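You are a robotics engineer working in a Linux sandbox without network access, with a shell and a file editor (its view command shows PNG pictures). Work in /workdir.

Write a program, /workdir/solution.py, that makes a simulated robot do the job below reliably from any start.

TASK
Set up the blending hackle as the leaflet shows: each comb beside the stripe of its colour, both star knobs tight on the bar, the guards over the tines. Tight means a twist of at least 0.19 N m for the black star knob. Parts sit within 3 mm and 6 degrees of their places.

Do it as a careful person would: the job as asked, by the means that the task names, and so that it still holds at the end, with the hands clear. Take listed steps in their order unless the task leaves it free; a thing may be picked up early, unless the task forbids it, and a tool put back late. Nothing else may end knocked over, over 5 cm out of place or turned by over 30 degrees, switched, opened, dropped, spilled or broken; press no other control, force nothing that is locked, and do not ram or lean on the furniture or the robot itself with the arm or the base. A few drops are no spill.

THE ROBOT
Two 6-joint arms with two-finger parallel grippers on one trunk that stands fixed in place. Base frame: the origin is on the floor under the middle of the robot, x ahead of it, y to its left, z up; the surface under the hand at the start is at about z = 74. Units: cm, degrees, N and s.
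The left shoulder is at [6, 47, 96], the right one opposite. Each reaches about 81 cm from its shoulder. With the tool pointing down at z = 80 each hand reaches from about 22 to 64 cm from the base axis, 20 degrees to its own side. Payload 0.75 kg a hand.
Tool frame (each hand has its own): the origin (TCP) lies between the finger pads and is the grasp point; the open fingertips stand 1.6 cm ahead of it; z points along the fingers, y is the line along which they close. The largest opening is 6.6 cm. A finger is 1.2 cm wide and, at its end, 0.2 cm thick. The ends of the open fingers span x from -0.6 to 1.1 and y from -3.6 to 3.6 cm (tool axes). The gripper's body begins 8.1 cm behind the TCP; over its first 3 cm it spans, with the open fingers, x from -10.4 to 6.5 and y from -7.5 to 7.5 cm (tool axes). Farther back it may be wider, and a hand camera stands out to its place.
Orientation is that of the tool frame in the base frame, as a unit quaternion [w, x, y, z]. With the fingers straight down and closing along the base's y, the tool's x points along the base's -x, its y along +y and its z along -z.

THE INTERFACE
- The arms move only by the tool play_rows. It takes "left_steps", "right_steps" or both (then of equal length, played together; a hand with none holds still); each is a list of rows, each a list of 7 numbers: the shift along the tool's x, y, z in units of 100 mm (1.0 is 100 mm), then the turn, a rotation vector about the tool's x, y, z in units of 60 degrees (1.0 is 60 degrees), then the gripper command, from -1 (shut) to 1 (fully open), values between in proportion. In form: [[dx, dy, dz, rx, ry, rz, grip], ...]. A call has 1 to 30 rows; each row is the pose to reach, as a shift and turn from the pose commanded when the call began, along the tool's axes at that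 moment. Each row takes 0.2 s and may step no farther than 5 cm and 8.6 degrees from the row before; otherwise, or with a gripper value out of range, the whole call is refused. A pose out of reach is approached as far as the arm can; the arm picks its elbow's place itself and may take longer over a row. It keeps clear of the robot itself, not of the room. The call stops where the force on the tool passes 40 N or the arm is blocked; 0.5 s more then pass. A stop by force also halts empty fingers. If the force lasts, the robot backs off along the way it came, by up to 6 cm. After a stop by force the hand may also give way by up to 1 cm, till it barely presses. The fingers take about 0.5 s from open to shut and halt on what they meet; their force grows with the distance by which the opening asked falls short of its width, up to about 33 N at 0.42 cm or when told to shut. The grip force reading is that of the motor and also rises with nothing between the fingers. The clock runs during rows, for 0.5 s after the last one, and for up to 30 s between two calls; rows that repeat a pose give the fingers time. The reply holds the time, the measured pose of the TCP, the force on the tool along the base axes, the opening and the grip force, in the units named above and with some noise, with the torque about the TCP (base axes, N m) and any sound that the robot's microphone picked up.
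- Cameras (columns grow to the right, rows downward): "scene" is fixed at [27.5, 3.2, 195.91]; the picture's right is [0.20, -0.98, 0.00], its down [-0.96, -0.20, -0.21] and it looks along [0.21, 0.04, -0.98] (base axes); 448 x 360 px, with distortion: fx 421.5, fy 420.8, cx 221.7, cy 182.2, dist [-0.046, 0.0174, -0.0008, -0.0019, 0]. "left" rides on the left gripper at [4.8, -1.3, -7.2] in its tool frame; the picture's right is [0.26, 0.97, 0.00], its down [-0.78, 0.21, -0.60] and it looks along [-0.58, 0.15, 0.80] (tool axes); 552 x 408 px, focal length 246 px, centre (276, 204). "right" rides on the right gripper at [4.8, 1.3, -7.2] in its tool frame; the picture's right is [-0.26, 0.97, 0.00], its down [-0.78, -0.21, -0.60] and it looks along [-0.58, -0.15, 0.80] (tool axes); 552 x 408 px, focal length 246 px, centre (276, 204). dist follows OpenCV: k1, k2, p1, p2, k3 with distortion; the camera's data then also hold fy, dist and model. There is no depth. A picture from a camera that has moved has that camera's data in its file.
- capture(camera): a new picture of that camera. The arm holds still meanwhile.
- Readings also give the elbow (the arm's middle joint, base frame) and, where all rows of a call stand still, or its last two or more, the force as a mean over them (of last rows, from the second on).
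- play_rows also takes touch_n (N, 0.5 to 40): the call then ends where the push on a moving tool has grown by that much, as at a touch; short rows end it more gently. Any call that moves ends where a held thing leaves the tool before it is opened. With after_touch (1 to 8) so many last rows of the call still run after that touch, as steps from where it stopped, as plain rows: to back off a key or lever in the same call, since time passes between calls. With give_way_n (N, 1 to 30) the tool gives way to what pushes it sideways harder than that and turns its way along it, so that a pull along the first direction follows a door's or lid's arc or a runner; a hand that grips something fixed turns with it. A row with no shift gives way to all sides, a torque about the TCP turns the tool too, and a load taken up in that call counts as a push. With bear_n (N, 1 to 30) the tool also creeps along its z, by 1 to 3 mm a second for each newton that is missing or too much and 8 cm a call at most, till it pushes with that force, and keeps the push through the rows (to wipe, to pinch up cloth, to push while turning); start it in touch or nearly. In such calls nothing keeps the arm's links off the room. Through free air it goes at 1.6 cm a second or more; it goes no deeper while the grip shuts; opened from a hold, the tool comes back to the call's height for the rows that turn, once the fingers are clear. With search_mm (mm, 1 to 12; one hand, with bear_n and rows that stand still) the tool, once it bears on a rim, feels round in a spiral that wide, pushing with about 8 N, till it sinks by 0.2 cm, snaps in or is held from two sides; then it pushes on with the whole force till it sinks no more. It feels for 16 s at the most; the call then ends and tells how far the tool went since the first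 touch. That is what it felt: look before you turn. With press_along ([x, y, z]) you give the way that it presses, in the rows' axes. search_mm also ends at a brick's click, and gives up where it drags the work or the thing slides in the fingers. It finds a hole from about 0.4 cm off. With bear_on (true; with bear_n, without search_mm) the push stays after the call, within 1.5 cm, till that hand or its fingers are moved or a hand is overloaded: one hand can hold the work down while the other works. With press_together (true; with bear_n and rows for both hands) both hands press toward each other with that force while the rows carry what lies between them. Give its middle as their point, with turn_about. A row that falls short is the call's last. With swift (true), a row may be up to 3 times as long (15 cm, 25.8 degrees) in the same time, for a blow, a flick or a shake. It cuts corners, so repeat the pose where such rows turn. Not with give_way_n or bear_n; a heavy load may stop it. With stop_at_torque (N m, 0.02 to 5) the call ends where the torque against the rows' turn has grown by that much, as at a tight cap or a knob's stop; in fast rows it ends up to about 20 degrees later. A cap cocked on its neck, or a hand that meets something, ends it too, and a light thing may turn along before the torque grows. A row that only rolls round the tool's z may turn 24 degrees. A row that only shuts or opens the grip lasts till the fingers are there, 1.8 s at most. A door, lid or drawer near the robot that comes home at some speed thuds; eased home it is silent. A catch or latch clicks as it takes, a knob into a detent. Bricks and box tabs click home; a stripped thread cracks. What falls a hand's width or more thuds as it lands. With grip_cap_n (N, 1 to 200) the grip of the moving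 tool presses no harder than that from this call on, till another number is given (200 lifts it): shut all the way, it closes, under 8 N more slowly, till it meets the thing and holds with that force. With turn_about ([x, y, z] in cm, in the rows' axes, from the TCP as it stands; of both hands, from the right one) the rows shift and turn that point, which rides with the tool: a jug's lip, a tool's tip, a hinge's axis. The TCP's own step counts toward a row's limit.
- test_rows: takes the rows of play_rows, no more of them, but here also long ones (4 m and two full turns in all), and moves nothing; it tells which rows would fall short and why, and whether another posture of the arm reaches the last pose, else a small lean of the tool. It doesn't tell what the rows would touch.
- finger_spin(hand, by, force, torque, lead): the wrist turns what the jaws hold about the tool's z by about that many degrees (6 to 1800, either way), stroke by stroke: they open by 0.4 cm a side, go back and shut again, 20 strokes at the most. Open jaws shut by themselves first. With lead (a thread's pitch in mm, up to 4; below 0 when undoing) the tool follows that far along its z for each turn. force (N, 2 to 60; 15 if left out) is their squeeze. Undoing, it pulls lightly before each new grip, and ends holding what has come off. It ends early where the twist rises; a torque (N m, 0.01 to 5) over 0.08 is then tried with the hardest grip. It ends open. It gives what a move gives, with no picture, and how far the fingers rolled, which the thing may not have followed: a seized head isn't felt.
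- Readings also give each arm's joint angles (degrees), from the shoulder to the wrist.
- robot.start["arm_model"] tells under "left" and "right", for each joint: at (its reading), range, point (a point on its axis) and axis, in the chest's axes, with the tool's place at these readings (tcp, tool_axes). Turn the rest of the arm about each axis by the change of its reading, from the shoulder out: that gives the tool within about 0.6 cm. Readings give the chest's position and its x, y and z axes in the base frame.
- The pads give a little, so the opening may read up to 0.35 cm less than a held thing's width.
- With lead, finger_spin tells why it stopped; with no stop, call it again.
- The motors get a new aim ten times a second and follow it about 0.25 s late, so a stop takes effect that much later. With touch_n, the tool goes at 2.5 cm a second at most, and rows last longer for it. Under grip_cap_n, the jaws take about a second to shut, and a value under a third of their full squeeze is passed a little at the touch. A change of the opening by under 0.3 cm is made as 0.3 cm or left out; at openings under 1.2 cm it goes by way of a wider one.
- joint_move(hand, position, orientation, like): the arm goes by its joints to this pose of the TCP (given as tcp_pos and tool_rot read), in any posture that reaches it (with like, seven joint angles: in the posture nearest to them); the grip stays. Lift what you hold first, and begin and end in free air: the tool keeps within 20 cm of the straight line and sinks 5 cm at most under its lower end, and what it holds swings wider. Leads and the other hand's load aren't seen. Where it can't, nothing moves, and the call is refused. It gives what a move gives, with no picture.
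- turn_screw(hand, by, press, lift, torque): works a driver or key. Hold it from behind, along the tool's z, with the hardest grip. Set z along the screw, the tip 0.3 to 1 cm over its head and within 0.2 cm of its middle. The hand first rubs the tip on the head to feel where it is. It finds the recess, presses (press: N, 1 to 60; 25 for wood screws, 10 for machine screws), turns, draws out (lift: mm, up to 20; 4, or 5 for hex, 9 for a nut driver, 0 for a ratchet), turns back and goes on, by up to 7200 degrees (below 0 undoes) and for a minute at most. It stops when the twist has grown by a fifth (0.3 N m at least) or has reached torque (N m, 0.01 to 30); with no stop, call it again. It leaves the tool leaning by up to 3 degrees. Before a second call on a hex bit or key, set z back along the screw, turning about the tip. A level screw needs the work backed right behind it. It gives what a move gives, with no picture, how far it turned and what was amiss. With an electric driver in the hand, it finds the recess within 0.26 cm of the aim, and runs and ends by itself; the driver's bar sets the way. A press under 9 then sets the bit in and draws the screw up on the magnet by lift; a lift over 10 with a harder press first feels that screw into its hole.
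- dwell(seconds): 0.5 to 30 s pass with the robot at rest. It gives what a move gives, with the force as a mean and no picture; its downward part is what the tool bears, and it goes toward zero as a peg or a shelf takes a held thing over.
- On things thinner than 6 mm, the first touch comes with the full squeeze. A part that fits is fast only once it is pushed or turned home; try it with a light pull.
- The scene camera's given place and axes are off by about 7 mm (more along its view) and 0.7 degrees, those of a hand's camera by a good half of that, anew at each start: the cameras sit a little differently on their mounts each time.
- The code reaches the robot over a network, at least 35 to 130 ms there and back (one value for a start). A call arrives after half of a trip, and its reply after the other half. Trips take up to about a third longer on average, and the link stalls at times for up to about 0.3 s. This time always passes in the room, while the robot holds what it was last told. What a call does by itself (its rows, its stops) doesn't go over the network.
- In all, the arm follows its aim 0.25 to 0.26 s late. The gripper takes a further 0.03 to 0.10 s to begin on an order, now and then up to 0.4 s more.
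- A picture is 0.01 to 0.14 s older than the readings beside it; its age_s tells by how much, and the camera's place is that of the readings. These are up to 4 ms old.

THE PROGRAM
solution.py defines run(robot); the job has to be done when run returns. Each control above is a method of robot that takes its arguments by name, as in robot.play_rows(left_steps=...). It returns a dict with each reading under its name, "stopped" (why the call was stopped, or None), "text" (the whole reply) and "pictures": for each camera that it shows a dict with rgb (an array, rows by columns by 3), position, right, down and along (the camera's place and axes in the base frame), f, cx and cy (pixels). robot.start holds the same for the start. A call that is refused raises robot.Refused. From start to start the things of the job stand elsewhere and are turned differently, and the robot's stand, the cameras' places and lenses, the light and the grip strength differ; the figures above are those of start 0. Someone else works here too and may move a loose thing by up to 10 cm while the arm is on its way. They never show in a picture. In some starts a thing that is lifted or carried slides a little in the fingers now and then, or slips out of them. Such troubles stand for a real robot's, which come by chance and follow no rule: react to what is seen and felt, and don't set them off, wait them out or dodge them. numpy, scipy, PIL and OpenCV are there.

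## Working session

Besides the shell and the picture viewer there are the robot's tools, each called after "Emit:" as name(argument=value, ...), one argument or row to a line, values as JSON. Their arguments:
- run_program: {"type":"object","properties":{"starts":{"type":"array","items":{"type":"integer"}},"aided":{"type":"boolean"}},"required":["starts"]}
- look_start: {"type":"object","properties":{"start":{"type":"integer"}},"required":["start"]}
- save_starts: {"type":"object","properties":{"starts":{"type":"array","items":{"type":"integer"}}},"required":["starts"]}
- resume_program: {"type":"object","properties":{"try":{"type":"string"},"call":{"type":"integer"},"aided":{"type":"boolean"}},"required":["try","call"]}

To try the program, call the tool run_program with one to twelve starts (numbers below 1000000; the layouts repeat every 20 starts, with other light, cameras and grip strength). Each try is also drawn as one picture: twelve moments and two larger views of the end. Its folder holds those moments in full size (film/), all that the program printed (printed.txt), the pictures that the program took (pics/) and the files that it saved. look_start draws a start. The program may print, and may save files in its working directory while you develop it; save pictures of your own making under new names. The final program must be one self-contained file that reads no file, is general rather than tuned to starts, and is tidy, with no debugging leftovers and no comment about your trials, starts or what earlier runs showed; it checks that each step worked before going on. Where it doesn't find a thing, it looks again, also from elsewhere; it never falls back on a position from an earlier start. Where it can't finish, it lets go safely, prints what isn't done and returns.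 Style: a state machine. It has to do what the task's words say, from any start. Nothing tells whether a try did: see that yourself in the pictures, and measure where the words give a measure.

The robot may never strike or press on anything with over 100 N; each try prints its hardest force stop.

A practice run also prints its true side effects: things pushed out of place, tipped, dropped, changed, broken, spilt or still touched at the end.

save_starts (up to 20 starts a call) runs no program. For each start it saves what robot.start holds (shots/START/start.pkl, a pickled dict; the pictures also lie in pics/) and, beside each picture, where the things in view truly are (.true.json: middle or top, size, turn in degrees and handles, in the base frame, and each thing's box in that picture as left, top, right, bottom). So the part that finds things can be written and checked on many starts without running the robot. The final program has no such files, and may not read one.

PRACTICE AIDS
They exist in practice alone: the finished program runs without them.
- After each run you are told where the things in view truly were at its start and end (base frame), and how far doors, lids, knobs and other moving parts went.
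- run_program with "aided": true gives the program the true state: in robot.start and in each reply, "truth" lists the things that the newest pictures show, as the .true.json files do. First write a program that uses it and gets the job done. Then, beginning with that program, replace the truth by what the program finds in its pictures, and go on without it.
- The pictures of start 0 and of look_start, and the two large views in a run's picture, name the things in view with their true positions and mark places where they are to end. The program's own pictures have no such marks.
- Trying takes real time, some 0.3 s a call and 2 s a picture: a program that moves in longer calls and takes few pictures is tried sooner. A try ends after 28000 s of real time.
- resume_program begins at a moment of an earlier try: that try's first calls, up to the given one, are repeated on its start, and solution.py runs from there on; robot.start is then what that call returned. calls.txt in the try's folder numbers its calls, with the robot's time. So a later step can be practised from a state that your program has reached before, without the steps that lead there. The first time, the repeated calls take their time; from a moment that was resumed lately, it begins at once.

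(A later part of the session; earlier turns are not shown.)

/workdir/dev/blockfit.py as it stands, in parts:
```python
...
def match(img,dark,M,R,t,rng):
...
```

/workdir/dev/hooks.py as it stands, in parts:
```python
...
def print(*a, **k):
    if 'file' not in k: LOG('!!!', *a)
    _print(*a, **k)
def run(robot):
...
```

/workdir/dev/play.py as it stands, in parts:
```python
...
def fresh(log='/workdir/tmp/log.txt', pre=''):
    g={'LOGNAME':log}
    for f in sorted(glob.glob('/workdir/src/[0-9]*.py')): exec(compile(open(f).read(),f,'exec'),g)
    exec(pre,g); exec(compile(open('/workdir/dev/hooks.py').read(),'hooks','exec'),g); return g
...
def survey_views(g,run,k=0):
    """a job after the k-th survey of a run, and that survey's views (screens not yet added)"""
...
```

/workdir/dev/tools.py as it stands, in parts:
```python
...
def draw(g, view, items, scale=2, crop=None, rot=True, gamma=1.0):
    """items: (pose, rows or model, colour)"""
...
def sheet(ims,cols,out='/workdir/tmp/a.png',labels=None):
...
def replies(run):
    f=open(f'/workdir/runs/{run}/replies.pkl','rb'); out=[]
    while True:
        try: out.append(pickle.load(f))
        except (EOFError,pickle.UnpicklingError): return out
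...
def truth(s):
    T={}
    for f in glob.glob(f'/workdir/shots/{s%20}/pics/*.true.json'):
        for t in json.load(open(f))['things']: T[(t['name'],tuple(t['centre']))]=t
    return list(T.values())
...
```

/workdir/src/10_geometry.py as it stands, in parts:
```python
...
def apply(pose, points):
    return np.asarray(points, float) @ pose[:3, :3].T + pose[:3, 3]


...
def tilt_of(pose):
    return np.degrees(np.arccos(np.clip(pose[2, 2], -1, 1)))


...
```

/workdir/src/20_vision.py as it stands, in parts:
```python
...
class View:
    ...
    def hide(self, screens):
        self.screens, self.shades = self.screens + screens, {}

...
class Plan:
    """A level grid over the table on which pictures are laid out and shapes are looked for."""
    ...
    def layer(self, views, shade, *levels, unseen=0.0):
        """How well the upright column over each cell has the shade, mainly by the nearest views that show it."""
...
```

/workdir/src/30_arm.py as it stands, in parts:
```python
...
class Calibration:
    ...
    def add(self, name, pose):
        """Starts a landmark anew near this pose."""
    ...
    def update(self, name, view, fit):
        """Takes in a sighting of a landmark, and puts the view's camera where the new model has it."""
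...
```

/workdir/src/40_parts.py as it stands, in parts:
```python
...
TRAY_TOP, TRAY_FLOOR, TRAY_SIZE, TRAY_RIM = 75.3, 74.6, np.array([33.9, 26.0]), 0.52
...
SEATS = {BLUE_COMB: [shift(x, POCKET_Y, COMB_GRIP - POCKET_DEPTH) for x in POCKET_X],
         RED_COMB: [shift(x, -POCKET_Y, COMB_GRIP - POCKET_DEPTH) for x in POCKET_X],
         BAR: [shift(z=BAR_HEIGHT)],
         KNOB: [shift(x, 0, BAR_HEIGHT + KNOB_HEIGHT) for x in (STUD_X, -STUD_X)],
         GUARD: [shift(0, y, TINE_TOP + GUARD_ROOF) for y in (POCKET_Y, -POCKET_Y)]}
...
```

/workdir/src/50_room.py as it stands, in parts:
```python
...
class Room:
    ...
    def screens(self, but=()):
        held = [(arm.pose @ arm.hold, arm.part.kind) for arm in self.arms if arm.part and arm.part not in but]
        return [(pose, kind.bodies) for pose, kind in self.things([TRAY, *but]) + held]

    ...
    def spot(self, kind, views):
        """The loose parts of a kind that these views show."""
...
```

Emit:
run_program(
  starts=[0,2,3,4,5,6,7,8,9,10],
)

```text
start 0: the program ran to its end; ended at 163 s after 95 calls; force stops 0; side effects: none; picture: runs/020_start0/film.png
truly, at the start (base frame, cm): hackle block middle [55.4, -0.4, 76.8], turned -6.0 degrees; fine blue comb middle [67.7, 37.7, 79.2], turned 63.0 degrees; fine blue comb middle [56.2, 35.3, 79.2], turned 127.0 degrees; fine blue comb middle [43.9, 28.5, 79.2], turned -96.0 degrees; fine blue comb middle [65.0, 26.8, 79.2], turned -91.0 degrees; coarse red comb middle [62.3, 35.0, 79.2], turned -95.0 degrees; coarse red comb middle [49.0, 38.6, 79.2], turned -115.0 degrees; coarse red comb middle [49.7, 28.7, 79.2], turned 145.0 degrees; coarse red comb middle [40.4, 36.9, 79.2], turned 72.0 degrees; clamp bar middle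 [53.8, -22.5, 75.9], turned -8.0 degrees; tine guard middle [53.0, -28.5, 76.6], turned -8.0 degrees; tine guard middle [51.6, -32.9, 76.6], turned -8.0 degrees; black star knob middle [37.7, -40.5, 75.5], turned 33.0 degrees; black star knob middle [43.0, -37.0, 75.5], turned -30.0 degrees; hackle bar tray middle [52.6, -30.9, 74.6], turned -98.0 degrees
truly, at the end (base frame, cm): hackle block middle [39.7, 1.3, 76.8], turned -88.0 degrees; fine blue comb middle [67.7, 37.7, 79.2], turned 63.0 degrees; fine blue comb middle [56.2, 35.3, 79.2], turned 127.0 degrees; fine blue comb middle [43.9, 28.5, 79.2], turned -96.0 degrees; fine blue comb middle [65.0, 26.8, 79.2], turned -91.0 degrees; coarse red comb middle [62.3, 35.0, 79.2], turned -95.0 degrees; coarse red comb middle [49.0, 38.6, 79.2], turned -115.0 degrees; coarse red comb middle [49.7, 28.7, 79.2], turned 145.0 degrees; coarse red comb middle [40.4, 36.9, 79.2], turned 72.0 degrees; clamp bar middle [53.8, -22.5, 75.9], turned -8.0 degrees; tine guard middle [53.0, -28.5, 76.6], turned -8.0 degrees; tine guard middle [51.6, -32.9, 76.6], turned -8.0 degrees; black star knob middle [37.7, -40.5, 75.5], turned 33.0 degrees; black star knob middle [43.0, -37.0, 75.5], turned -30.0 degrees; hackle bar tray middle [52.6, -30.9, 74.6], turned -98.0 degrees; hackle comb tray middle [53.3, 35.5, 74.6], turned -93.0 degrees

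start 2: the program ran to its end; ended at 210 s after 118 calls; force stops 0; side effects: none; picture: runs/020_start2/film.png
truly, at the start (base frame, cm): hackle block middle [54.4, 2.8, 76.8], turned -165.0 degrees; fine blue comb middle [63.6, 38.6, 79.2], turned 171.0 degrees; fine blue comb middle [57.7, 26.6, 79.2], turned 125.0 degrees; fine blue comb middle [50.0, 18.7, 79.2], turned -3.0 degrees; fine blue comb middle [67.3, 18.7, 79.2], turned -82.0 degrees; coarse red comb middle [64.0, 27.6, 79.2], turned -92.0 degrees; coarse red comb middle [55.6, 34.9, 79.2], turned -170.0 degrees; coarse red comb middle [62.6, 19.5, 79.2], turned -12.0 degrees; coarse red comb middle [50.6, 29.8, 79.2], turned -21.0 degrees; clamp bar middle [57.0, -26.8, 75.9], turned -13.0 degrees; tine guard middle [62.7, -32.0, 76.5], turned 170.0 degrees; tine guard middle [54.4, -38.0, 76.6], turned -13.0 degrees; black star knob middle [40.4, -39.8, 75.5], turned -103.0 degrees; black star knob middle [58.0, -43.8, 75.5], turned -23.0 degrees; hackle bar tray middle [55.1, -35.0, 74.6], turned -103.0 degrees
truly, at the end (base frame, cm): hackle block middle [39.4, -2.9, 76.8], turned -93.0 degrees; fine blue comb middle [63.6, 38.6, 79.2], turned 171.0 degrees; fine blue comb middle [57.7, 26.6, 79.2], turned 125.0 degrees; fine blue comb middle [50.0, 18.7, 79.2], turned -3.0 degrees; fine blue comb middle [67.3, 18.7, 79.2], turned -82.0 degrees; coarse red comb middle [64.0, 27.6, 79.2], turned -92.0 degrees; coarse red comb middle [55.6, 34.9, 79.2], turned -170.0 degrees; coarse red comb middle [62.6, 19.5, 79.2], turned -12.0 degrees; coarse red comb middle [50.6, 29.8, 79.2], turned -21.0 degrees; clamp bar middle [57.0, -26.8, 75.9], turned -13.0 degrees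; tine guard middle [62.7, -32.0, 76.5], turned 170.0 degrees; tine guard middle [54.4, -38.0, 76.6], turned -13.0 degrees; black star knob middle [40.4, -39.8, 75.5], turned -103.0 degrees; black star knob middle [58.0, -43.8, 75.5], turned -23.0 degrees; hackle bar tray middle [55.1, -35.0, 74.6], turned -103.0 degrees; hackle comb tray middle [53.2, 27.0, 74.6], turned -87.0 degrees

start 3: the program ran to its end; ended at 119 s after 64 calls; force stops 0; side effects: none; picture: runs/020_start3/film.png
truly, at the start (base frame, cm): hackle block middle [52.0, 1.2, 76.8], turned -85.0 degrees; fine blue comb middle [55.2, 37.1, 79.2], turned -17.0 degrees; fine blue comb middle [45.3, 33.7, 79.2], turned -66.0 degrees; fine blue comb middle [33.8, 32.9, 79.2], turned -41.0 degrees; fine blue comb middle [53.7, 26.3, 79.2], turned 175.0 degrees; coarse red comb middle [54.5, 32.7, 79.2], turned 154.0 degrees; coarse red comb middle [51.3, 42.0, 79.2], turned 1.0 degrees; coarse red comb middle [44.1, 27.8, 79.2], turned -67.0 degrees; coarse red comb middle [36.4, 37.8, 79.2], turned 77.0 degrees; clamp bar middle [50.7, -24.8, 75.9], turned 2.0 degrees; tine guard middle [50.9, -30.8, 76.6], turned 2.0 degrees; tine guard middle [51.0, -36.3, 76.6], turned 2.0 degrees; black star knob middle [35.8, -42.4, 75.5], turned 25.0 degrees; black star knob middle [52.4, -40.8, 75.5], turned -4.0 degrees; hackle comb tray middle [48.2, 34.5, 74.6], turned -100.0 degrees; hackle bar tray middle [50.9, -33.3, 74.6], turned -88.0 degrees
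truly, at the end (base frame, cm): hackle block middle [42.2, 0.8, 76.8], turned -94.0 degrees; fine blue comb middle [55.2, 37.1, 79.2], turned -17.0 degrees; fine blue comb middle [45.3, 33.7, 79.2], turned -66.0 degrees; fine blue comb middle [33.8, 32.9, 79.2], turned -41.0 degrees; fine blue comb middle [53.7, 26.3, 79.2], turned 175.0 degrees; coarse red comb middle [54.5, 32.7, 79.2], turned 154.0 degrees; coarse red comb middle [51.3, 42.0, 79.2], turned 1.0 degrees; coarse red comb middle [44.1, 27.8, 79.2], turned -67.0 degrees; coarse red comb middle [36.4, 37.8, 79.2], turned 77.0 degrees; clamp bar middle [50.7, -24.8, 75.9], turned 2.0 degrees; tine guard middle [50.9, -30.8, 76.6], turned 2.0 degrees; tine guard middle [51.0, -36.3, 76.6], turned 2.0 degrees; black star knob middle [35.8, -42.4, 75.5], turned 25.0 degrees; black star knob middle [52.4, -40.8, 75.5], turned -4.0 degrees; hackle comb tray middle [48.2, 34.5, 74.6], turned -100.0 degrees; hackle bar tray middle [50.9, -33.3, 74.6], turned -88.0 degrees

start 4: the program ran to its end; ended at 185 s after 98 calls; force stops 2, the hardest at 40 N; side effects: none; picture: runs/020_start4/film.png
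truly, at the start (base frame, cm): hackle block middle [51.9, 5.6, 76.8], turned -14.0 degrees; fine blue comb middle [55.2, 42.9, 79.2], turned -180.0 degrees; fine blue comb middle [50.8, 35.3, 79.2], turned -119.0 degrees; fine blue comb middle [32.5, 29.4, 79.2], turned 96.0 degrees; fine blue comb middle [60.4, 24.7, 79.2], turned -18.0 degrees; coarse red comb middle [59.1, 29.9, 79.2], turned -44.0 degrees; coarse red comb middle [40.7, 40.0, 79.2], turned -163.0 degrees; coarse red comb middle [41.6, 24.5, 79.2], turned 84.0 degrees; coarse red comb middle [35.0, 35.3, 79.2], turned 89.0 degrees; clamp bar middle [52.6, -23.1, 75.9], turned 11.0 degrees; tine guard middle [49.2, -31.1, 76.6], turned -6.0 degrees; tine guard middle [43.5, -35.9, 76.5], turned 178.0 degrees; black star knob middle [34.4, -47.6, 75.3], turned -178.0 degrees; black star knob middle [45.5, -42.7, 75.5], turned -156.0 degrees; hackle comb tray middle [46.7, 32.0, 74.6], turned -93.0 degrees; hackle bar tray middle [48.9, -33.6, 74.6], turned -96.0 degrees
truly, at the end (base frame, cm): hackle block middle [38.5, -0.7, 76.8], turned -83.0 degrees; fine blue comb middle [55.2, 42.9, 79.2], turned -180.0 degrees; fine blue comb middle [50.8, 35.3, 79.2], turned -119.0 degrees; fine blue comb middle [32.5, 29.4, 79.2], turned 96.0 degrees; fine blue comb middle [60.4, 24.7, 79.2], turned -18.0 degrees; coarse red comb middle [59.1, 29.9, 79.2], turned -44.0 degrees; coarse red comb middle [40.7, 40.0, 79.2], turned -163.0 degrees; coarse red comb middle [41.6, 24.5, 79.2], turned 84.0 degrees; coarse red comb middle [35.0, 35.3, 79.2], turned 89.0 degrees; clamp bar middle [52.6, -23.1, 75.9], turned 11.0 degrees; tine guard middle [49.2, -31.1, 76.6], turned -6.0 degrees; tine guard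 middle [43.5, -35.9, 76.5], turned 178.0 degrees; black star knob middle [34.4, -47.6, 75.3], turned -178.0 degrees; black star knob middle [45.5, -42.7, 75.5], turned -156.0 degrees; hackle bar tray middle [48.9, -33.6, 74.6], turned -96.0 degrees; hackle comb tray middle [46.7, 32.0, 74.6], turned -93.0 degrees

start 5: the program ran to its end; ended at 159 s after 93 calls; force stops 1, the hardest at 40 N; side effects: none; picture: runs/020_start5/film.png
truly, at the start (base frame, cm): hackle block middle [53.7, -2.6, 76.8], turned -175.0 degrees; fine blue comb middle [58.6, 42.0, 79.2], turned -163.0 degrees; fine blue comb middle [52.6, 32.1, 79.2], turned 109.0 degrees; fine blue comb middle [36.8, 24.7, 79.2], turned 14.0 degrees; fine blue comb middle [60.8, 23.5, 79.2], turned -12.0 degrees; coarse red comb middle [62.0, 33.9, 79.2], turned -103.0 degrees; coarse red comb middle [49.7, 40.6, 79.2], turned -96.0 degrees; coarse red comb middle [47.3, 25.8, 79.2], turned -100.0 degrees; coarse red comb middle [43.7, 30.0, 79.2], turned -63.0 degrees; clamp bar middle [48.3, -27.7, 75.9], turned -1.0 degrees; tine guard middle [48.2, -33.7, 76.6], turned -1.0 degrees; tine guard middle [48.1, -39.2, 76.6], turned -1.0 degrees; black star knob middle [35.0, -40.8, 75.5], turned 125.0 degrees; black star knob middle [43.9, -43.1, 75.5], turned 34.0 degrees
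truly, at the end (base frame, cm): hackle block middle [38.3, -3.5, 76.8], turned -98.0 degrees; fine blue comb middle [58.6, 42.0, 79.2], turned -163.0 degrees; fine blue comb middle [52.6, 32.1, 79.2], turned 109.0 degrees; fine blue comb middle [60.8, 23.5, 79.2], turned -12.0 degrees; coarse red comb middle [62.0, 33.9, 79.2], turned -103.0 degrees; coarse red comb middle [49.7, 40.6, 79.2], turned -96.0 degrees; coarse red comb middle [47.3, 25.8, 79.2], turned -100.0 degrees; coarse red comb middle [43.7, 30.0, 79.2], turned -63.0 degrees; clamp bar middle [48.3, -27.7, 75.9], turned -1.0 degrees; tine guard middle [48.2, -33.7, 76.6], turned -1.0 degrees; tine guard middle [48.1, -39.2, 76.6], turned -1.0 degrees; black star knob middle [35.0, -40.8, 75.5], turned 125.0 degrees; black star knob middle [43.9, -43.1, 75.5], turned 34.0 degrees; hackle comb tray middle [48.5, 33.2, 74.6], turned -99.0 degrees; hackle bar tray middle [48.2, -36.2, 74.6], turned -91.0 degrees

start 6: the program ran to its end; ended at 125 s after 64 calls; force stops 2, the hardest at 40 N; side effects: none; picture: runs/020_start6/film.png
truly, at the start (base frame, cm): hackle block middle [46.6, -3.1, 76.8], turned -148.0 degrees; fine blue comb middle [53.3, 36.3, 79.2], turned 31.0 degrees; fine blue comb middle [43.1, 33.5, 79.2], turned -99.0 degrees; fine blue comb middle [39.4, 30.8, 79.2], turned -103.0 degrees; fine blue comb middle [53.4, 25.8, 79.2], turned -121.0 degrees; coarse red comb middle [54.6, 31.1, 79.2], turned -38.0 degrees; coarse red comb middle [47.5, 43.4, 79.2], turned 27.0 degrees; coarse red comb middle [44.6, 24.4, 79.2], turned 173.0 degrees; coarse red comb middle [28.9, 35.8, 79.2], turned 114.0 degrees; clamp bar middle [51.2, -26.3,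 75.9], turned -16.0 degrees; tine guard middle [45.1, -32.0, 76.6], turned -9.0 degrees; tine guard middle [44.3, -37.5, 76.6], turned -9.0 degrees; black star knob middle [37.5, -45.0, 75.5], turned -47.0 degrees; black star knob middle [42.4, -43.3, 75.5], turned -99.0 degrees; hackle bar tray middle [44.7, -34.5, 74.6], turned -99.0 degrees; hackle comb tray middle [43.1, 33.5, 74.6], turned -100.0 degrees
truly, at the end (base frame, cm): hackle block middle [42.2, 0.2, 76.8], turned -124.0 degrees; fine blue comb middle [53.3, 36.3, 79.2], turned 31.0 degrees; fine blue comb middle [43.1, 33.5, 79.2], turned -99.0 degrees; fine blue comb middle [39.4, 30.8, 79.2], turned -103.0 degrees; fine blue comb middle [53.4, 25.8, 79.2], turned -121.0 degrees; coarse red comb middle [54.6, 31.1, 79.2], turned -38.0 degrees; coarse red comb middle [47.5, 43.4, 79.2], turned 27.0 degrees; coarse red comb middle [44.6, 24.4, 79.2], turned 173.0 degrees; coarse red comb middle [28.9, 35.8, 79.2], turned 114.0 degrees; clamp bar middle [51.2, -26.3, 75.9], turned -16.0 degrees; tine guard middle [45.1, -32.0, 76.6], turned -9.0 degrees; tine guard middle [44.3, -37.5, 76.6], turned -9.0 degrees; black star knob middle [37.5, -45.0, 75.5], turned -47.0 degrees; black star knob middle [42.4, -43.3, 75.5], turned -99.0 degrees; hackle comb tray middle [43.1, 33.5, 74.6], turned -100.0 degrees; hackle bar tray middle [44.7, -34.5, 74.6], turned -99.0 degrees

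start 7: the program ran to its end; ended at 236 s after 130 calls; force stops 1, the hardest at 40 N; side effects: none; picture: runs/020_start7/film.png
truly, at the start (base frame, cm): hackle block middle [51.4, 6.8, 76.8], turned 168.0 degrees; fine blue comb middle [56.8, 44.2, 79.2], turned -3.0 degrees; fine blue comb middle [53.0, 32.8, 79.2], turned -138.0 degrees; fine blue comb middle [36.5, 26.0, 79.2], turned -50.0 degrees; fine blue comb middle [61.8, 27.9, 79.2], turned 60.0 degrees; coarse red comb middle [56.0, 38.0, 79.2], turned 31.0 degrees; coarse red comb middle [49.8, 41.5, 79.2], turned 12.0 degrees; coarse red comb middle [46.3, 29.1, 79.2], turned -2.0 degrees; coarse red comb middle [43.1, 38.8, 79.2], turned -1.0 degrees; clamp bar middle [49.1, -12.9, 74.6], turned 156.0 degrees; tine guard middle [47.7, -32.1, 76.6], turned -1.0 degrees; tine guard middle [47.6, -37.6, 76.6], turned -1.0 degrees; black star knob middle [34.3, -39.5, 75.5], turned 114.0 degrees; black star knob middle [41.7, -41.4, 75.5], turned 102.0 degrees; hackle comb tray middle [47.7, 35.1, 74.6], turned -95.0 degrees; hackle bar tray middle [47.6, -34.6, 74.6], turned -91.0 degrees
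truly, at the end (base frame, cm): hackle block middle [39.2, 5.0, 76.8], turned -108.0 degrees; fine blue comb middle [56.8, 44.2, 79.2], turned -3.0 degrees; fine blue comb middle [53.0, 32.8, 79.2], turned -138.0 degrees; fine blue comb middle [36.5, 26.0, 79.2], turned -50.0 degrees; fine blue comb middle [61.8, 27.9, 79.2], turned 60.0 degrees; coarse red comb middle [56.0, 38.0, 79.2], turned 31.0 degrees; coarse red comb middle [49.8, 41.5, 79.2], turned 12.0 degrees; coarse red comb middle [46.3, 29.1, 79.2], turned -2.0 degrees; coarse red comb middle [43.1, 38.8, 79.2], turned -1.0 degrees; clamp bar middle [58.6, -12.1, 74.6], turned 156.0 degrees; tine guard middle [47.7, -32.1, 76.6], turned -1.0 degrees; tine guard middle [47.6, -37.6, 76.6], turned -1.0 degrees; black star knob middle [34.3, -39.5, 75.5], turned 114.0 degrees; black star knob middle [41.7, -41.4, 75.5], turned 102.0 degrees; hackle comb tray middle [47.7, 35.1, 74.6], turned -95.0 degrees; hackle bar tray middle [47.6, -34.6, 74.6], turned -91.0 degrees
tow: the fingers did not get the bar

start 8: the program ran to its end; ended at 121 s after 68 calls; force stops 0; side effects: none; picture: runs/020_start8/film.png
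truly, at the start (base frame, cm): hackle block middle [53.6, -5.8, 76.8], turned 3.0 degrees; fine blue comb middle [67.8, 33.2, 79.2], turned -132.0 degrees; fine blue comb middle [49.4, 28.3, 79.2], turned -177.0 degrees; fine blue comb middle [39.5, 18.9, 79.2], turned -71.0 degrees; fine blue comb middle [60.4, 20.8, 79.2], turned -140.0 degrees; coarse red comb middle [65.8, 28.8, 79.2], turned -173.0 degrees; coarse red comb middle [57.6, 32.4, 79.2], turned -45.0 degrees; coarse red comb middle [52.7, 22.8, 79.2], turned -146.0 degrees; coarse red comb middle [37.9, 31.3, 79.2], turned 80.0 degrees; clamp bar middle [53.3, -20.9, 75.9], turned -13.0 degrees; tine guard middle [56.6, -31.0, 76.6], turned -3.0 degrees; tine guard middle [56.3, -36.5, 76.6], turned -3.0 degrees; black star knob middle [42.5, -44.0, 75.5], turned -92.0 degrees; black star knob middle [50.9, -44.5, 75.5], turned -99.0 degrees
truly, at the end (base frame, cm): hackle block middle [41.4, -2.7, 76.8], turned 89.0 degrees; fine blue comb middle [67.8, 33.2, 79.2], turned -132.0 degrees; fine blue comb middle [49.4, 28.3, 79.2], turned -177.0 degrees; fine blue comb middle [39.5, 18.9, 79.2], turned -71.0 degrees; fine blue comb middle [60.4, 20.8, 79.2], turned -140.0 degrees; coarse red comb middle [65.8, 28.8, 79.2], turned -173.0 degrees; coarse red comb middle [57.6, 32.4, 79.2], turned -45.0 degrees; coarse red comb middle [52.7, 22.8, 79.2], turned -146.0 degrees; coarse red comb middle [37.9, 31.3, 79.2], turned 80.0 degrees; clamp bar middle [53.3, -24.8, 75.9], turned 2.0 degrees; tine guard middle [57.5, -33.5, 76.6], turned 4.0 degrees; tine guard middle [57.9, -39.0, 76.6], turned 4.0 degrees; black star knob middle [45.0, -48.1, 75.5], turned -85.0 degrees; black star knob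 middle [53.5, -47.6, 75.5], turned -93.0 degrees; hackle comb tray middle [52.8, 27.8, 74.6], turned -96.0 degrees; hackle bar tray middle [57.7, -36.1, 74.6], turned -86.0 degrees

start 9: the program ran to its end; ended at 120 s after 65 calls; force stops 0; side effects: none; picture: runs/020_start9/film.png
truly, at the start (base frame, cm): hackle block middle [42.4, 4.4, 76.8], turned -8.0 degrees; fine blue comb middle [57.4, 44.5, 79.2], turned 150.0 degrees; fine blue comb middle [47.4, 32.8, 79.2], turned -142.0 degrees; fine blue comb middle [29.3, 29.2, 79.2], turned 79.0 degrees; fine blue comb middle [50.3, 25.8, 79.2], turned -39.0 degrees; coarse red comb middle [53.2, 34.0, 79.2], turned 57.0 degrees; coarse red comb middle [46.4, 45.1, 79.2], turned 14.0 degrees; coarse red comb middle [35.2, 25.4, 79.2], turned -9.0 degrees; coarse red comb middle [32.4, 41.4, 79.2], turned -87.0 degrees; clamp bar middle [40.0, -25.2, 75.9], turned 0.0 degrees; tine guard middle [46.5, -32.8, 76.6], turned -2.0 degrees; tine guard middle [46.3, -38.3, 76.6], turned -2.0 degrees; black star knob middle [33.4, -44.2, 75.5], turned -69.0 degrees; black star knob middle [41.6, -42.9, 75.5], turned -32.0 degrees; hackle comb tray middle [43.9, 34.8, 74.6], turned -87.0 degrees; hackle bar tray middle [46.5, -35.3, 74.6], turned -92.0 degrees
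truly, at the end (base frame, cm): hackle block middle [35.6, -4.2, 76.8], turned -70.0 degrees; fine blue comb middle [57.4, 44.5, 79.2], turned 150.0 degrees; fine blue comb middle [47.4, 32.8, 79.2], turned -142.0 degrees; fine blue comb middle [29.3, 29.2, 79.2], turned 79.0 degrees; fine blue comb middle [50.3, 25.8, 79.2], turned -39.0 degrees; coarse red comb middle [53.2, 34.0, 79.2], turned 57.0 degrees; coarse red comb middle [46.4, 45.1, 79.2], turned 14.0 degrees; coarse red comb middle [35.2, 25.4, 79.2], turned -9.0 degrees; coarse red comb middle [32.4, 41.4, 79.2], turned -87.0 degrees; clamp bar middle [40.0, -25.2, 75.9], turned 0.0 degrees; tine guard middle [46.5, -32.8, 76.6], turned -2.0 degrees; tine guard middle [46.3, -38.3, 76.6], turned -2.0 degrees; black star knob middle [33.4, -44.2, 75.5], turned -69.0 degrees; black star knob middle [41.6, -42.9, 75.5], turned -32.0 degrees; hackle comb tray middle [43.9, 34.8, 74.6], turned -87.0 degrees; hackle bar tray middle [46.5, -35.3, 74.6], turned -92.0 degrees

start 10: the program ran to its end; ended at 188 s after 107 calls; force stops 2, the hardest at 40 N; side effects: none; picture: runs/020_start10/film.png
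truly, at the start (base frame, cm): hackle block middle [56.8, -4.6, 76.8], turned 20.0 degrees; fine blue comb middle [58.3, 41.0, 79.2], turned -96.0 degrees; fine blue comb middle [51.2, 29.1, 79.2], turned -96.0 degrees; fine blue comb middle [39.5, 25.7, 79.2], turned 141.0 degrees; fine blue comb middle [63.1, 21.8, 79.2], turned -32.0 degrees; coarse red comb middle [66.2, 36.4, 79.2], turned 95.0 degrees; coarse red comb middle [48.1, 41.1, 79.2], turned 172.0 degrees; coarse red comb middle [55.6, 23.8, 79.2], turned -88.0 degrees; coarse red comb middle [39.2, 31.0, 79.2], turned -143.0 degrees; clamp bar middle [54.6, -24.2, 75.9], turned -5.0 degrees; tine guard middle [54.1, -30.2, 76.6], turned -5.0 degrees; tine guard middle [53.7, -35.7, 76.6], turned -5.0 degrees; black star knob middle [59.5, -43.5, 75.5], turned 128.0 degrees
truly, at the end (base frame, cm): hackle block middle [41.3, -0.7, 76.8], turned 87.0 degrees; fine blue comb middle [58.3, 41.0, 79.2], turned -96.0 degrees; fine blue comb middle [51.2, 29.1, 79.2], turned -96.0 degrees; fine blue comb middle [39.5, 25.7, 79.2], turned 141.0 degrees; fine blue comb middle [63.1, 21.8, 79.2], turned -32.0 degrees; coarse red comb middle [66.2, 36.4, 79.2], turned 95.0 degrees; coarse red comb middle [48.1, 41.1, 79.2], turned 172.0 degrees; coarse red comb middle [55.6, 23.8, 79.2], turned -88.0 degrees; coarse red comb middle [39.2, 31.0, 79.2], turned -143.0 degrees; clamp bar middle [54.6, -24.2, 75.9], turned -5.0 degrees; tine guard middle [54.1, -30.2, 76.6], turned -5.0 degrees; tine guard middle [53.7, -35.7, 76.6], turned -5.0 degrees; black star knob middle [47.2, -46.4, 75.1], turned -12.0 degrees; black star knob middle [59.5, -43.5, 75.5], turned 128.0 degrees; hackle bar tray middle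 [53.9, -32.7, 74.6], turned -95.0 degrees; hackle comb tray middle [51.7, 32.0, 74.6], turned -93.0 degrees
```

```bash
cd /workdir && for s in 0 2 3 4 5 6 7 8 9 10; do echo "--- $s"; grep -E "PULL|STOP|!!!|plan|sight" runs/020_start$s/log.txt | uniq | cut -c1-150 | sed 's/  */ /g' | tr '\n' ';' ; echo; done
```

```text
--- 0
 plan fault 0.0 [ 1. -1. 105. 16.]; pull PULL [ 1. -1. 105. 16.] lean 4 gone 15.8; plan fault 0.0 [ 1. -1. 180. 2.]; pull PULL [ 1. -1. 180. 2.] lean 2 gone 1.8; plan fault 0.0 [ 1. 1. 225. 14.]; pull PULL [ 1. 1. 225. 14.] lean 34 gone 14.0; plan fault 0.0 [ -1. 1. 195. 8.]; pull PULL [ -1. 1. 195. 8.] lean 2 gone 7.9; plan fault 0.0 [ -1. -1. 330. 2.]; pull PULL [ -1. -1. 330. 2.] lean 30 gone 1.7; plan fault 0.0 None;
--- 2
 plan fault 0.4 [ -1. 1. 240. 16.]; pull PULL [ -1. 1. 240. 16.] lean 2 gone 15.7; plan fault 0.4 [ -1. -1. 150. 8.]; pull PULL [ -1. -1. 150. 8.] lean 28 gone 7.9; plan fault 0.7 [ -1. 1. 315. 2.]; pull PULL [ -1. 1. 315. 2.] lean 2 gone 2.6; plan fault 0.8 [ 1. -1. 165. 8.]; pull PULL [ 1. -1. 165. 8.] lean 2 gone 8.4; plan fault 0.8 [ -1. 1. 135. 2.]; pull PULL [ -1. 1. 135. 2.] lean 2 gone 2.5; plan fault 0.6 [ 1. 1. 15. 4.]; pull PULL [ 1. 1. 15. 4.] lean 32 gone 3.5; plan fault 0.4 [-1. 1. 0. 2.]; pull PULL [-1. 1. 0. 2.] lean 2 gone 1.6; plan fault 0.5 None;
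--- 3
 plan fault 0.0 [ 1. -1. 195. 6.]; pull PULL [ 1. -1. 195. 6.] lean 2 gone 5.9; plan fault 0.0 [ -1. 1. 180. 12.]; pull PULL [ -1. 1. 180. 12.] lean 2 gone 11.5; plan fault 0.0 [ 1. -1. 195. 2.]; pull PULL [ 1. -1. 195. 2.] lean 2 gone 1.4; plan fault 0.3 None;
--- 4
 plan fault 1.2 [ 1. -1. 120. 4.]; pull PULL [ 1. -1. 120. 4.] lean 2 gone 3.5; plan fault 1.3 [ 1. -1. 105. 2.]; pull PULL [ 1. -1. 105. 2.] lean 2 gone 1.6; plan fault 1.3 [ 1. 1. 225. 14.];#45 STOP play_rows {} clock: 89.7; pull PULL [ 1. 1. 225. 14.] lean 32 gone 0.0; plan fault 1.3 [ 1. 1. 225. 14.];#57 STOP play_rows {} clock: 112.2; pull PULL [ 1. 1. 225. 14.] lean 32 gone 0.0; plan fault 1.2 [ 1. 1. 225. 14.]; pull PULL [ 1. 1. 225. 14.] lean 34 gone 13.8; plan fault 1.2 [ -1. 1. 210. 12.]; pull PULL [ -1. 1. 210. 12.] lean 2 gone 11.8; plan fault 1.2 None;
--- 5
 plan fault 0.0 [ -1. 1. 255. 12.]; pull PULL [ -1. 1. 255. 12.] lean 2 gone 11.5; plan fault 0.0 [ -1. 1. 180. 2.]; pull PULL [ -1. 1. 180. 2.] lean 2 gone 1.6; plan fault 0.0 [ -1. -1. 135. 14.];#52 STOP play_rows {} clock: 90.7; pull PULL [ -1. -1. 135. 14.] lean 30 gone 1.6; plan fault 0.0 [ -1. -1. 135. 12.]; pull PULL [ -1. -1. 135. 12.] lean 32 gone 12.3; plan fault 0.0 [ 1. -1. 165. 10.]; pull PULL [ 1. -1. 165. 10.] lean 4 gone 9.9; plan fault 0.2 None;
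--- 6
 plan fault 1.2 [ 1. -1. 165. 2.];#22 STOP play_rows {} clock: 44.6; pull PULL [ 1. -1. 165. 2.] lean 22 gone 0.0; plan fault 1.2 [ 1. -1. 135. 2.]; pull PULL [ 1. -1. 135. 2.] lean 22 gone 1.8; plan fault 1.2 [ 1. -1. 150. 16.];#44 STOP play_rows {} clock: 93.6; pull PULL [ 1. -1. 150. 16.] lean 16 gone 0.0; plan fault 7.4 [ 1. -1. 150. 8.]; pull PULL [ 1. -1. 150. 8.] lean 14 gone 7.7; plan fault 8.7 None;
--- 7
 plan fault 2.4 [ 1. 1. 210. 16.]; plan fault 0.0 [ 1. 1. 105. 6.]; sight #19r share 1.00 n 107 bar [ 49.44 -12.22 74.96] yaw 156 tilt 1 off [-0.65 -0.4 -0.07 -0.41 0.46 -0.23];!!! tow: the fingers did not get the bar; plan fault 0.0 [ 1. 1. 210. 14.]; plan fault 0.0 [ 1. 1. 105. 6.]; pull PULL [ 1. 1. 210. 14.] lean 2 gone 13.4; plan fault 0.0 [ 1. -1. 90. 10.];#64 STOP play_rows {} clock: 116.4; pull PULL [ 1. -1. 90. 10.] lean 12 gone 0.0; plan fault 0.0 [ 1. -1. 90. 10.]; pull PULL [ 1. -1. 90. 10.] lean 12 gone 9.8; plan fault 0.0 [ -1. 1. 300. 10.]; pull PULL [ -1. 1. 300. 10.] lean 2 gone 9.9; plan fault 0.0 [ 1. -1. 135. 2.]; pull PULL [ 1. -1. 135. 2.] lean 2 gone 1.7; plan fault 0.0 [ 1. -1. 165. 8.]; pull PULL [ 1. -1. 165. 8.] lean 2 gone 7.8; plan fault 0.0 None;
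--- 8
 plan fault 1.2 [ -1. -1. 270. 12.]; pull PULL [ -1. -1. 270. 12.] lean 2 gone 12.2; plan fault 1.3 [ -1. 1. 135. 16.]; pull PULL [ -1. 1. 135. 16.] lean 34 gone 15.4; plan fault 1.2 [ 1. 1. 150. 12.]; pull PULL [ 1. 1. 150. 12.] lean 10 gone 11.7; plan fault 1.3 None;
--- 9
 plan fault 0.0 [ 1. -1. 90. 6.]; pull PULL [ 1. -1. 90. 6.] lean 2 gone 5.6; plan fault 0.0 [ 1. 1. 225. 8.]; pull PULL [ 1. 1. 225. 8.] lean 18 gone 9.3; plan fault 0.0 [ -1. 1. 240. 14.]; pull PULL [ -1. 1. 240. 14.] lean 2 gone 14.0; plan fault 0.0 None;
--- 10
 plan fault 0.0 [ -1. -1. 195. 10.]; pull PULL [ -1. -1. 195. 10.] lean 2 gone 9.9; plan fault 0.0 [ -1. 1. 135. 14.];#40 STOP play_rows {} clock: 69.5; pull PULL [ -1. 1. 135. 14.] lean 30 gone 0.3; plan fault 0.0 [ -1. 1. 135. 14.];#51 STOP play_rows {} clock: 89.3; pull PULL [ -1. 1. 135. 14.] lean 30 gone 0.2; plan fault 0.0 [ -1. 1. 135. 14.]; pull PULL [ -1. 1. 135. 14.] lean 32 gone 14.3; plan fault 0.1 [ 1. 1. 135. 10.]; pull PULL [ 1. 1. 135. 10.] lean 2 gone 9.7; plan fault 0.0 [ -1. -1. 330. 8.]; pull PULL [ -1. -1. 330. 8.] lean 2 gone 8.2; plan fault 0.0 None;
```

```bash
cd /workdir && cat > dev/lg.sh <<'EOF'
#!/bin/bash
# lg.sh run from to : log lines between two call numbers
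awk -v a=$2 -v b=$3 '{ if (match($0,/#[0-9]+/)) n=substr($0,RSTART+1,RLENGTH-1)+0; if (n>=a && n<=b) print }' /workdir/runs/$1/log.txt | sed 's/  */ /g; s/\[ /[/g; s/ \]/]/g' | cut -c1-${4:-170}
EOF
chmod +x dev/lg.sh; dev/lg.sh 020_start7 17 23; echo; dev/lg.sh 020_start6 18 23; dev/lg.sh 020_start6 38 66; echo;  dev/lg.sh 020_start4 41 46; grep -n "spot" -A5 runs/020_start8/log.txt | grep -A5 " bar"; python - <<'EOF'
import sys; sys.path.insert(0,'dev')
from tools import *
R=replies('020_start4'); print(R[45][2]['stopped']); print(R[45][2]['text'][:900])
EOF
```

```text
 #17 t32 l rows 15 tip [29.06 35.05 106.08] miss [0.06 0.05 0.08] lean 10 w 6.61 F [6.1, -2.3, 3.8] 
 #18 t37 r rows 21 tip [48.47 -12.08 78.91] miss [0.15 0.08 0.14] lean 5 w 4.0 F [2.2, 2.1, 3.6] 
 sight #19r share 1.00 n 107 bar [49.44 -12.22 74.96] yaw 156 tilt 1 off [-0.65 -0.4 -0.07 -0.41 0.46 -0.23]
 #20 grip r 3.7 -> 3.71 0.1
 #21 t40 r rows 7 tip [49.31 -12.16 74.21] miss [-0.13 0.05 -0.] lean 5 w 3.71 F [0.9, 0.0, 2.4] 
 #22 grip r 0.0 -> 0.0 24.1
!!! tow: the fingers did not get the bar
=== RECOVER #22 t42 real 53
 #23 grip r 1.4 -> 1.4 0.0
=== SURVEY #23 t43 real 54

 #18 t39 l rows 16 tip [54.87 5. 83.83] miss [0.08 0.19 -0.03] lean 22 w 4.0 F [0.8, -1.4, 3.0] 
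 see_block #19l share 0.99 n 166 [45.97 -3. 77.6] yaw -148 tilt 0 surprise 1 resid [0.03 0.02 -0.03 0.6 -0.11 -0.03]
 #20 t42 l rows 8 tip [56.45 3.34 78.12] miss [-0.04 0.02 -0.17] lean 22 w 2.21 F [-14.7, 13.0, 1.8] 
 #21 grip l 0.0 -> 0.92 33.2
#22 STOP play_rows {} clock: 44.6
 #22 t45 l rows 4 tip [56.13 3.82 78.15] miss [0.61 0.23 -0.15] lean 21 w 0.9 F [-15.9, 15.2, 1.0] push [0. -0. -0.] twist 0.05
 #23 t46 l rows 1 tip [56.13 3.82 78.15] miss [0. 0. 0.] lean 21 w 0.9 F [-14.9, 14.3, 1.2] push [-0.2 0.17 0.17] twist 0.05
 #38 t79 l rows 23 tip [38.12 16.96 104.11] miss [0.12 -0.04 0.11] lean 5 w 4.04 F [7.5, -7.6, 2.9] 
 see_block #39l share 1.00 n 254 [45.46 -1.75 77.6] yaw -142 tilt 0 surprise 0 resid [0. 0.02 -0.06 0.45 0.01 -0.03]
 pull PULL [1. -1. 135. 2.] lean 22 gone 1.8
=== TOW #39 t79 real 89
 plan fault 1.2 [1. -1. 150. 16.]
 plan fault 1.2 [1. -1. 150. 16.]
 #40 t88 l rows 12 tip [53.98 6.78 84.18] miss [-0.05 0.15 0.19] lean 16 w 4.04 F [0.7, -1.1, 3.0] 
 see_block #41l share 1.00 n 317 [45.43 -1.68 77.6] yaw -142 tilt 0 surprise 1 resid [-0.01 -0.02 -0.07 0.75 -0.1 -0.06]
 #42 t91 l rows 9 tip [55.2 5.67 78.] miss [-0.07 0.03 -0.18] lean 16 w 2.23 F [-13.7, 11.1, 2.2] 
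 #43 grip l 0.0 -> 0.81 33.1
#44 STOP play_rows {} clock: 93.6
 #44 t94 l rows 4 tip [54.77 6.45 78.03] miss [0.36 0.3 -0.15] lean 16 w 0.81 F [-12.5, 11.2, -1.0] push [0. -0. -0.] twist 0.05
 #45 t94 l rows 1 tip [54.77 6.45 78.03] miss [0. -0. -0.] lean 16 w 0.81 F [-12.3, 11.3, -1.5] push [-0.97 0.81 1.] twist 0.01
 #46 grip l 2.4 -> 2.42 0.1
 #47 t97 l rows 5 tip [54.27 6.82 80.55] miss [0.06 -0.08 -0.4] lean 16 w 4.0 F [11.6, -10.0, -5.4] 
 #48 t101 l rows 13 tip [38.1 16.93 103.89] miss [0.1 -0.07 -0.11] lean 5 w 4.0 F [9.0, -8.2, 2.2] 
 see_block #49l share 1.00 n 271 [45.41 -1.5 77.6] yaw -142 tilt 0 surprise 21 resid [-0.08 -0.23 -0.05 0.36 0.05 1.41]
 pull PULL [1. -1. 150. 16.] lean 16 gone 0.0
=== TOW #49 t101 real 110
 plan fault 7.4 [1. -1. 150. 8.]
 plan fault 7.4 [1. -1. 150. 8.]
 #50 t105 l rows 12 tip [53.88 6.9 83.97] miss [-0.17 0.07 -0.04] lean 14 w 4.0 F [2.5, -2.0, 3.3] 
 see_block #51l share 1.00 n 334 [45.37 -1.43 77.6] yaw -141 tilt 0 surprise 20 resid [-0.07 -0.17 -0.06 0.73 -0.04 0.86]
 #52 t108 l rows 8 tip [54.65 6.48 78.01] miss [-0.24 0.09 -0.15] lean 14 w 2.21 F [-13.1, 10.2, 2.2] 
 #53 grip l 0.0 -> 0.76 32.9
 #54 t111 l rows 4 tip [54.47 6.85 78.16] miss [0.45 -0.04 -0.] lean 15 w 0.79 F [26.3, -22.3, -10.8] push [-6.62 5.06 9.27] twist 0.06
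 #55 t112 l rows 3 tip [53.99 7.58 78.15] miss [0.31 0.5 -0.01] lean 14 w 0.76 F [21.8, -15.9, -8.1] push [-6.73 3.9 7.42] twist 0.06
 #56 t114 l rows 5 tip [52.97 9. 78.09] miss [0.83 1.03 -0.08] lean 14 w 0.76 F [20.8, -11.9, -8.7] push [-5.21 -0.34 4.07] twist 0.02
 #57 t116 l rows 5 tip [51.81 9.89 78.12] miss [1.05 1.12 -0.04] lean 14 w 0.76 F [22.6, -9.6, -10.3] push [-6.26 -2.95 5.91] twist 0.01
 #58 t117 l rows 5 tip [49.96 9.84 78.15] miss [0.46 0.35 -0.01] lean 14 w 0.76 F [20.6, -7.4, -9.3] push [-9.04 -1.83 8.82] twist 0.00
 #59 t119 l rows 4 tip [48.08 10.32 78.17] miss [-0.06 0.04 0.01] lean 14 w 0.76 F [18.4, -5.9, -9.3] push [-7.44 -3.07 6.6] twist 0.05
 #60 t119 l rows 1 tip [48.07 10.41 78.17] miss [-0.01 0.09 -0.] lean 14 w 0.76 F [8.2, -6.9, -7.2] push [-1.08 0.8 1.71] twist 0.09
 #61 grip l 2.4 -> 2.35 0.0
 #62 t122 l rows 5 tip [47.56 10.74 81.06] miss [0.04 -0.14 -0.04] lean 14 w 3.96 F [9.2, -8.6, -4.6] 
 #63 t125 l rows 11 tip [38.14 17.01 104.03] miss [0.14 0.01 0.03] lean 5 w 3.96 F [6.8, -5.8, 0.8] 
 see_block #64l share 1.00 n 309 [41.35 0.42 77.6] yaw -124 tilt 0 surprise 0 resid [0.01 0.02 -0.09 0.21 -0.05 -0.04]
 pull PULL [1. -1. 150. 8.] lean 14 gone 7.7
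=== TOW #64 t125 real 133
 plan fault 8.7 None
 plan fault 8.7 None
=== CHOOSE #64 t125 real 134
=== COMB #64 t125 real 134
real time 134

 #41 t84 l rows 13 tip [58.04 5.21 83.17] miss [-0.17 -0.08 -0.09] lean 32 w 4.06 F [-3.5, 2.9, 2.7] 
 see_block #42l share 0.93 n 152 [49.14 8.42 77.6] yaw -23 tilt 0 surprise 0 resid [-0. -0.01 0.02 -0.31 -0. -0.04]
 #43 t87 l rows 8 tip [60.7 3.19 78.21] miss [0.02 -0.1 0.01] lean 32 w 2.24 F [-14.8, 11.1, 2.3] 
 #44 grip l 0.0 -> 0.56 21.3
#45 STOP play_rows {} clock: 89.7
 #45 t90 l rows 3 tip [60.77 3.2 78.13] miss [0.8 0.63 -0.06] lean 33 w 0.56 F [-10.6, 8.9, -2.7] push [-0. 0. 0.] twist 0.06
 #46 t90 l rows 1 tip [60.77 3.2 78.13] miss [-0. -0. -0.] lean 33 w 0.56 F [-11.2, 8.5, -2.4] push [0.18 -0.14 -0.14] twist 0.07
43:  spot  share 0.61 n 68 bar edge 32.1 
44-      [ 53.22 -20.39  76.36] yaw 168 tilt 2 0.95 122
45-      [ 53.51 -20.95  76.05] yaw 169 tilt 2 0.98 118
46-      [ 54.81 -21.86  75.46] yaw 165 tilt 3 0.86 102
47-      [ 53.21 -20.39  76.36] yaw 168 tilt 2 0.95 122
48-      [ 58.53 -21.49  76.08] yaw 168 tilt 5 0.61 68
stopped in row 3 (left hand): the force on the tool passed its limit at 40 N (the readings are from after the stop); the commanded pose is now the measured one
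clock: 89.7
left_tcp_pos: [60.85, 3.48, 79.98]
left_tool_rot: [0.273, 0.337, 0.896, -0.091]
left_contact_force: [-10.6, 8.9, -2.7]
left_torque: [-0.28, -0.13, -0.02]
left_grip_width: 0.56
left_grip_force: 21.4
left_joint angles: [38.3, 65.2, 0.0, 37.3, 0.6, 44.1, -3.3]
left_elbow: [29.3, 28.6, 103.18]
right_tcp_pos: [29.43, -35.1, 108.01]
right_tool_rot: [0.099, 0.015, 0.995, 0.001]
right_contact_force: [1.1, 1.3, 0.2]
right_torque: [0.01, 0.05, 0.04]
right_grip_width: 6.61
right_grip_force: 0.0
right_joint angles: [31.4, -24.6, 0.0, 111.1, -5.9, 83.9, 33.2]
right_elbow: [-0.01, -50.69, 125.8]
left joints allow a turn about the tool's z of: [170.0, -180.0]
chest position: [0.02, 0.0, 96.0]
chest axes: [[1.0, 0.0, -0.0002], [0.0, 1.0, 0.0001], [0.0002, -0.0001, 1.0]]
stops so far: 1, the hardest at 40 N
stopped in row 3 (left hand): the force on the tool passed its limit at 40 N (the read
```

```bash
cd /workdir && cat > dev/spots.py <<'EOF'
import sys; sys.path.insert(0,'/workdir/dev')
from play import *; from tools import *
import time
g=fresh(); globals().update({k:v for k,v in g.items() if k not in('print','run')})
NAMES={'blue comb':'blue','red comb':'red','bar':'clamp','knob':'knob','guard':'guard'}
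def evaluate(run,kinds,k=0,verbose=True):
    s=int(run.split('start')[1]); j,V=survey_views(g,run,k); T=truth(s)
    for v in V: v.hide(j.screens())
    out=[]
    for kind in SEATS:
        if kinds and NAMES[kind.name] not in kinds: continue
        t0=time.time(); n=len(g['FITS']); parts=j.spot(kind,V); j.loose+=parts
        C=np.array([t['centre'] for t in T if NAMES[kind.name] in t['name'] and 'tray' not in t['name']]).reshape(-1,3); used=set(); errs=[]
        for p in parts:
            c=apply(p.pose,(kind.skin.max(0)+kind.skin.min(0))/2); d=np.linalg.norm(C[:,:2]-c[:2],axis=1) if len(C) else np.array([99])
            if d.min()<2: used.add(d.argmin()); errs.append(d.min())
            else: out.append('PHANTOM %s %s'%(kind.name,c.round(0)))
            if tilt_of(p.pose)>10: out.append('tilt %s %.0f'%(kind.name,tilt_of(p.pose)))
        out+=['MISSED %s %s'%(kind.name,C[i]) for i in range(len(C)) if i not in used]
        out.append('%s %.1f/%.0fs'%(kind.name[:3],max(errs+[0]),time.time()-t0))
    print(run,'edge %.1f'%j.edge,'; '.join(out),flush=True); return j,V
if __name__=='__main__':
    for pat in sys.argv[1].split(','):
        for d in sorted(glob.glob('/workdir/runs/'+pat),key=lambda d:int(d.split('start')[1])): evaluate(d.split('/')[-1],sys.argv[2:])
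EOF
python dev/spots.py '019_*,020_*'
```

```text
019_start1 edge 22.4 blu 0.7/1s; red 0.5/1s; bar 0.1/1s; PHANTOM knob [30. 28. 76.]; MISSED knob [ 33.6 -38.9  75.5]; kno 0.2/1s; gua 0.5/1s
020_start0 edge 32.1 blu 1.2/1s; red 1.3/1s; bar 0.9/1s; PHANTOM knob [62. 33. 75.]; MISSED knob [ 37.7 -40.5  75.5]; kno 1.0/2s; gua 1.3/1s
020_start2 edge 31.6 blu 0.8/1s; red 0.8/1s; bar 0.5/1s; kno 0.6/1s; gua 1.0/1s
020_start3 edge 27.1 blu 1.1/1s; red 0.7/1s; bar 0.5/1s; PHANTOM knob [53. 26. 75.]; MISSED knob [ 35.8 -42.4  75.5]; MISSED knob [ 52.4 -40.8  75.5]; kno 0.0/2s; gua 0.7/1s
020_start4 edge 26.9 blu 0.6/1s; red 0.6/1s; bar 0.4/1s; kno 0.5/1s; PHANTOM guard [46.  3. 76.]; PHANTOM guard [48. 11. 77.]; MISSED guard [ 49.2 -31.1  76.6]; MISSED guard [ 43.5 -35.9  76.5]; gua 0.0/1s
020_start5 edge 27.6 blu 0.4/1s; red 0.4/1s; bar 0.3/1s; PHANTOM knob [63. 34. 76.]; MISSED knob [ 43.9 -43.1  75.5]; kno 0.3/1s; gua 0.2/1s
020_start6 edge 21.6 blu 1.0/1s; red 1.0/1s; bar 0.6/1s; MISSED knob [ 37.5 -45.   75.5]; MISSED knob [ 42.4 -43.3  75.5]; kno 0.0/2s; PHANTOM guard [40. -2. 77.]; MISSED guard [ 45.1 -32.   76.6]; gua 0.7/1s
020_start7 edge 27.1 blu 0.6/1s; red 0.6/1s; bar 0.7/1s; PHANTOM knob [46. 30. 76.]; MISSED knob [ 41.7 -41.4  75.5]; kno 0.4/2s; gua 0.7/1s
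020_start8 edge 32.1 blu 0.8/1s; red 0.8/1s; bar 0.2/1s; PHANTOM knob [56. 33. 75.]; PHANTOM knob [60. 21. 75.]; MISSED knob [ 42.5 -44.   75.5]; MISSED knob [ 50.9 -44.5  75.5]; kno 0.0/2s; PHANTOM guard [ 51. -10.  76.]; MISSED guard [ 56.6 -31.   76.6]; gua 0.8/1s
020_start9 edge 22.4 blu 0.3/1s; red 0.3/1s; bar 0.1/1s; PHANTOM knob [53. 35. 75.]; MISSED knob [ 41.6 -42.9  75.5]; kno 0.2/1s; gua 0.2/1s
020_start10 edge 32.6 blu 0.5/1s; red 0.5/1s; bar 0.3/1s; PHANTOM knob [ 47. -47.  75.]; kno 0.1/1s; gua 0.4/1s
```

```bash
cd /workdir && cat > tmp/s2.py <<'EOF'
import sys; sys.path.insert(0,'dev')
from spots import *
ims=[]
for run in ('020_start3','020_start6','020_start8','020_start10'):
    j,V=survey_views(g,run)
    for v in V: v.hide(j.screens())
    R=[v for v in V if v.arm.name=='right']
    plan=Plan((j.edge+.5,-58),(j.edge+46,58),.2)
    light=plan.layer(V,'light',TRAY_FLOOR+1)
    ims+=[draw(g,R[0],[],scale=1,gamma=.8)[100:,100:500],draw(g,R[1],[],scale=1,gamma=.8)[100:,100:500],np.dstack([(light[::-1,::-1][:,180:]+1)*127]*3).astype('u1')]
sheet(ims,3)
EOF
python tmp/s2.py
```

```text
(no output)
```

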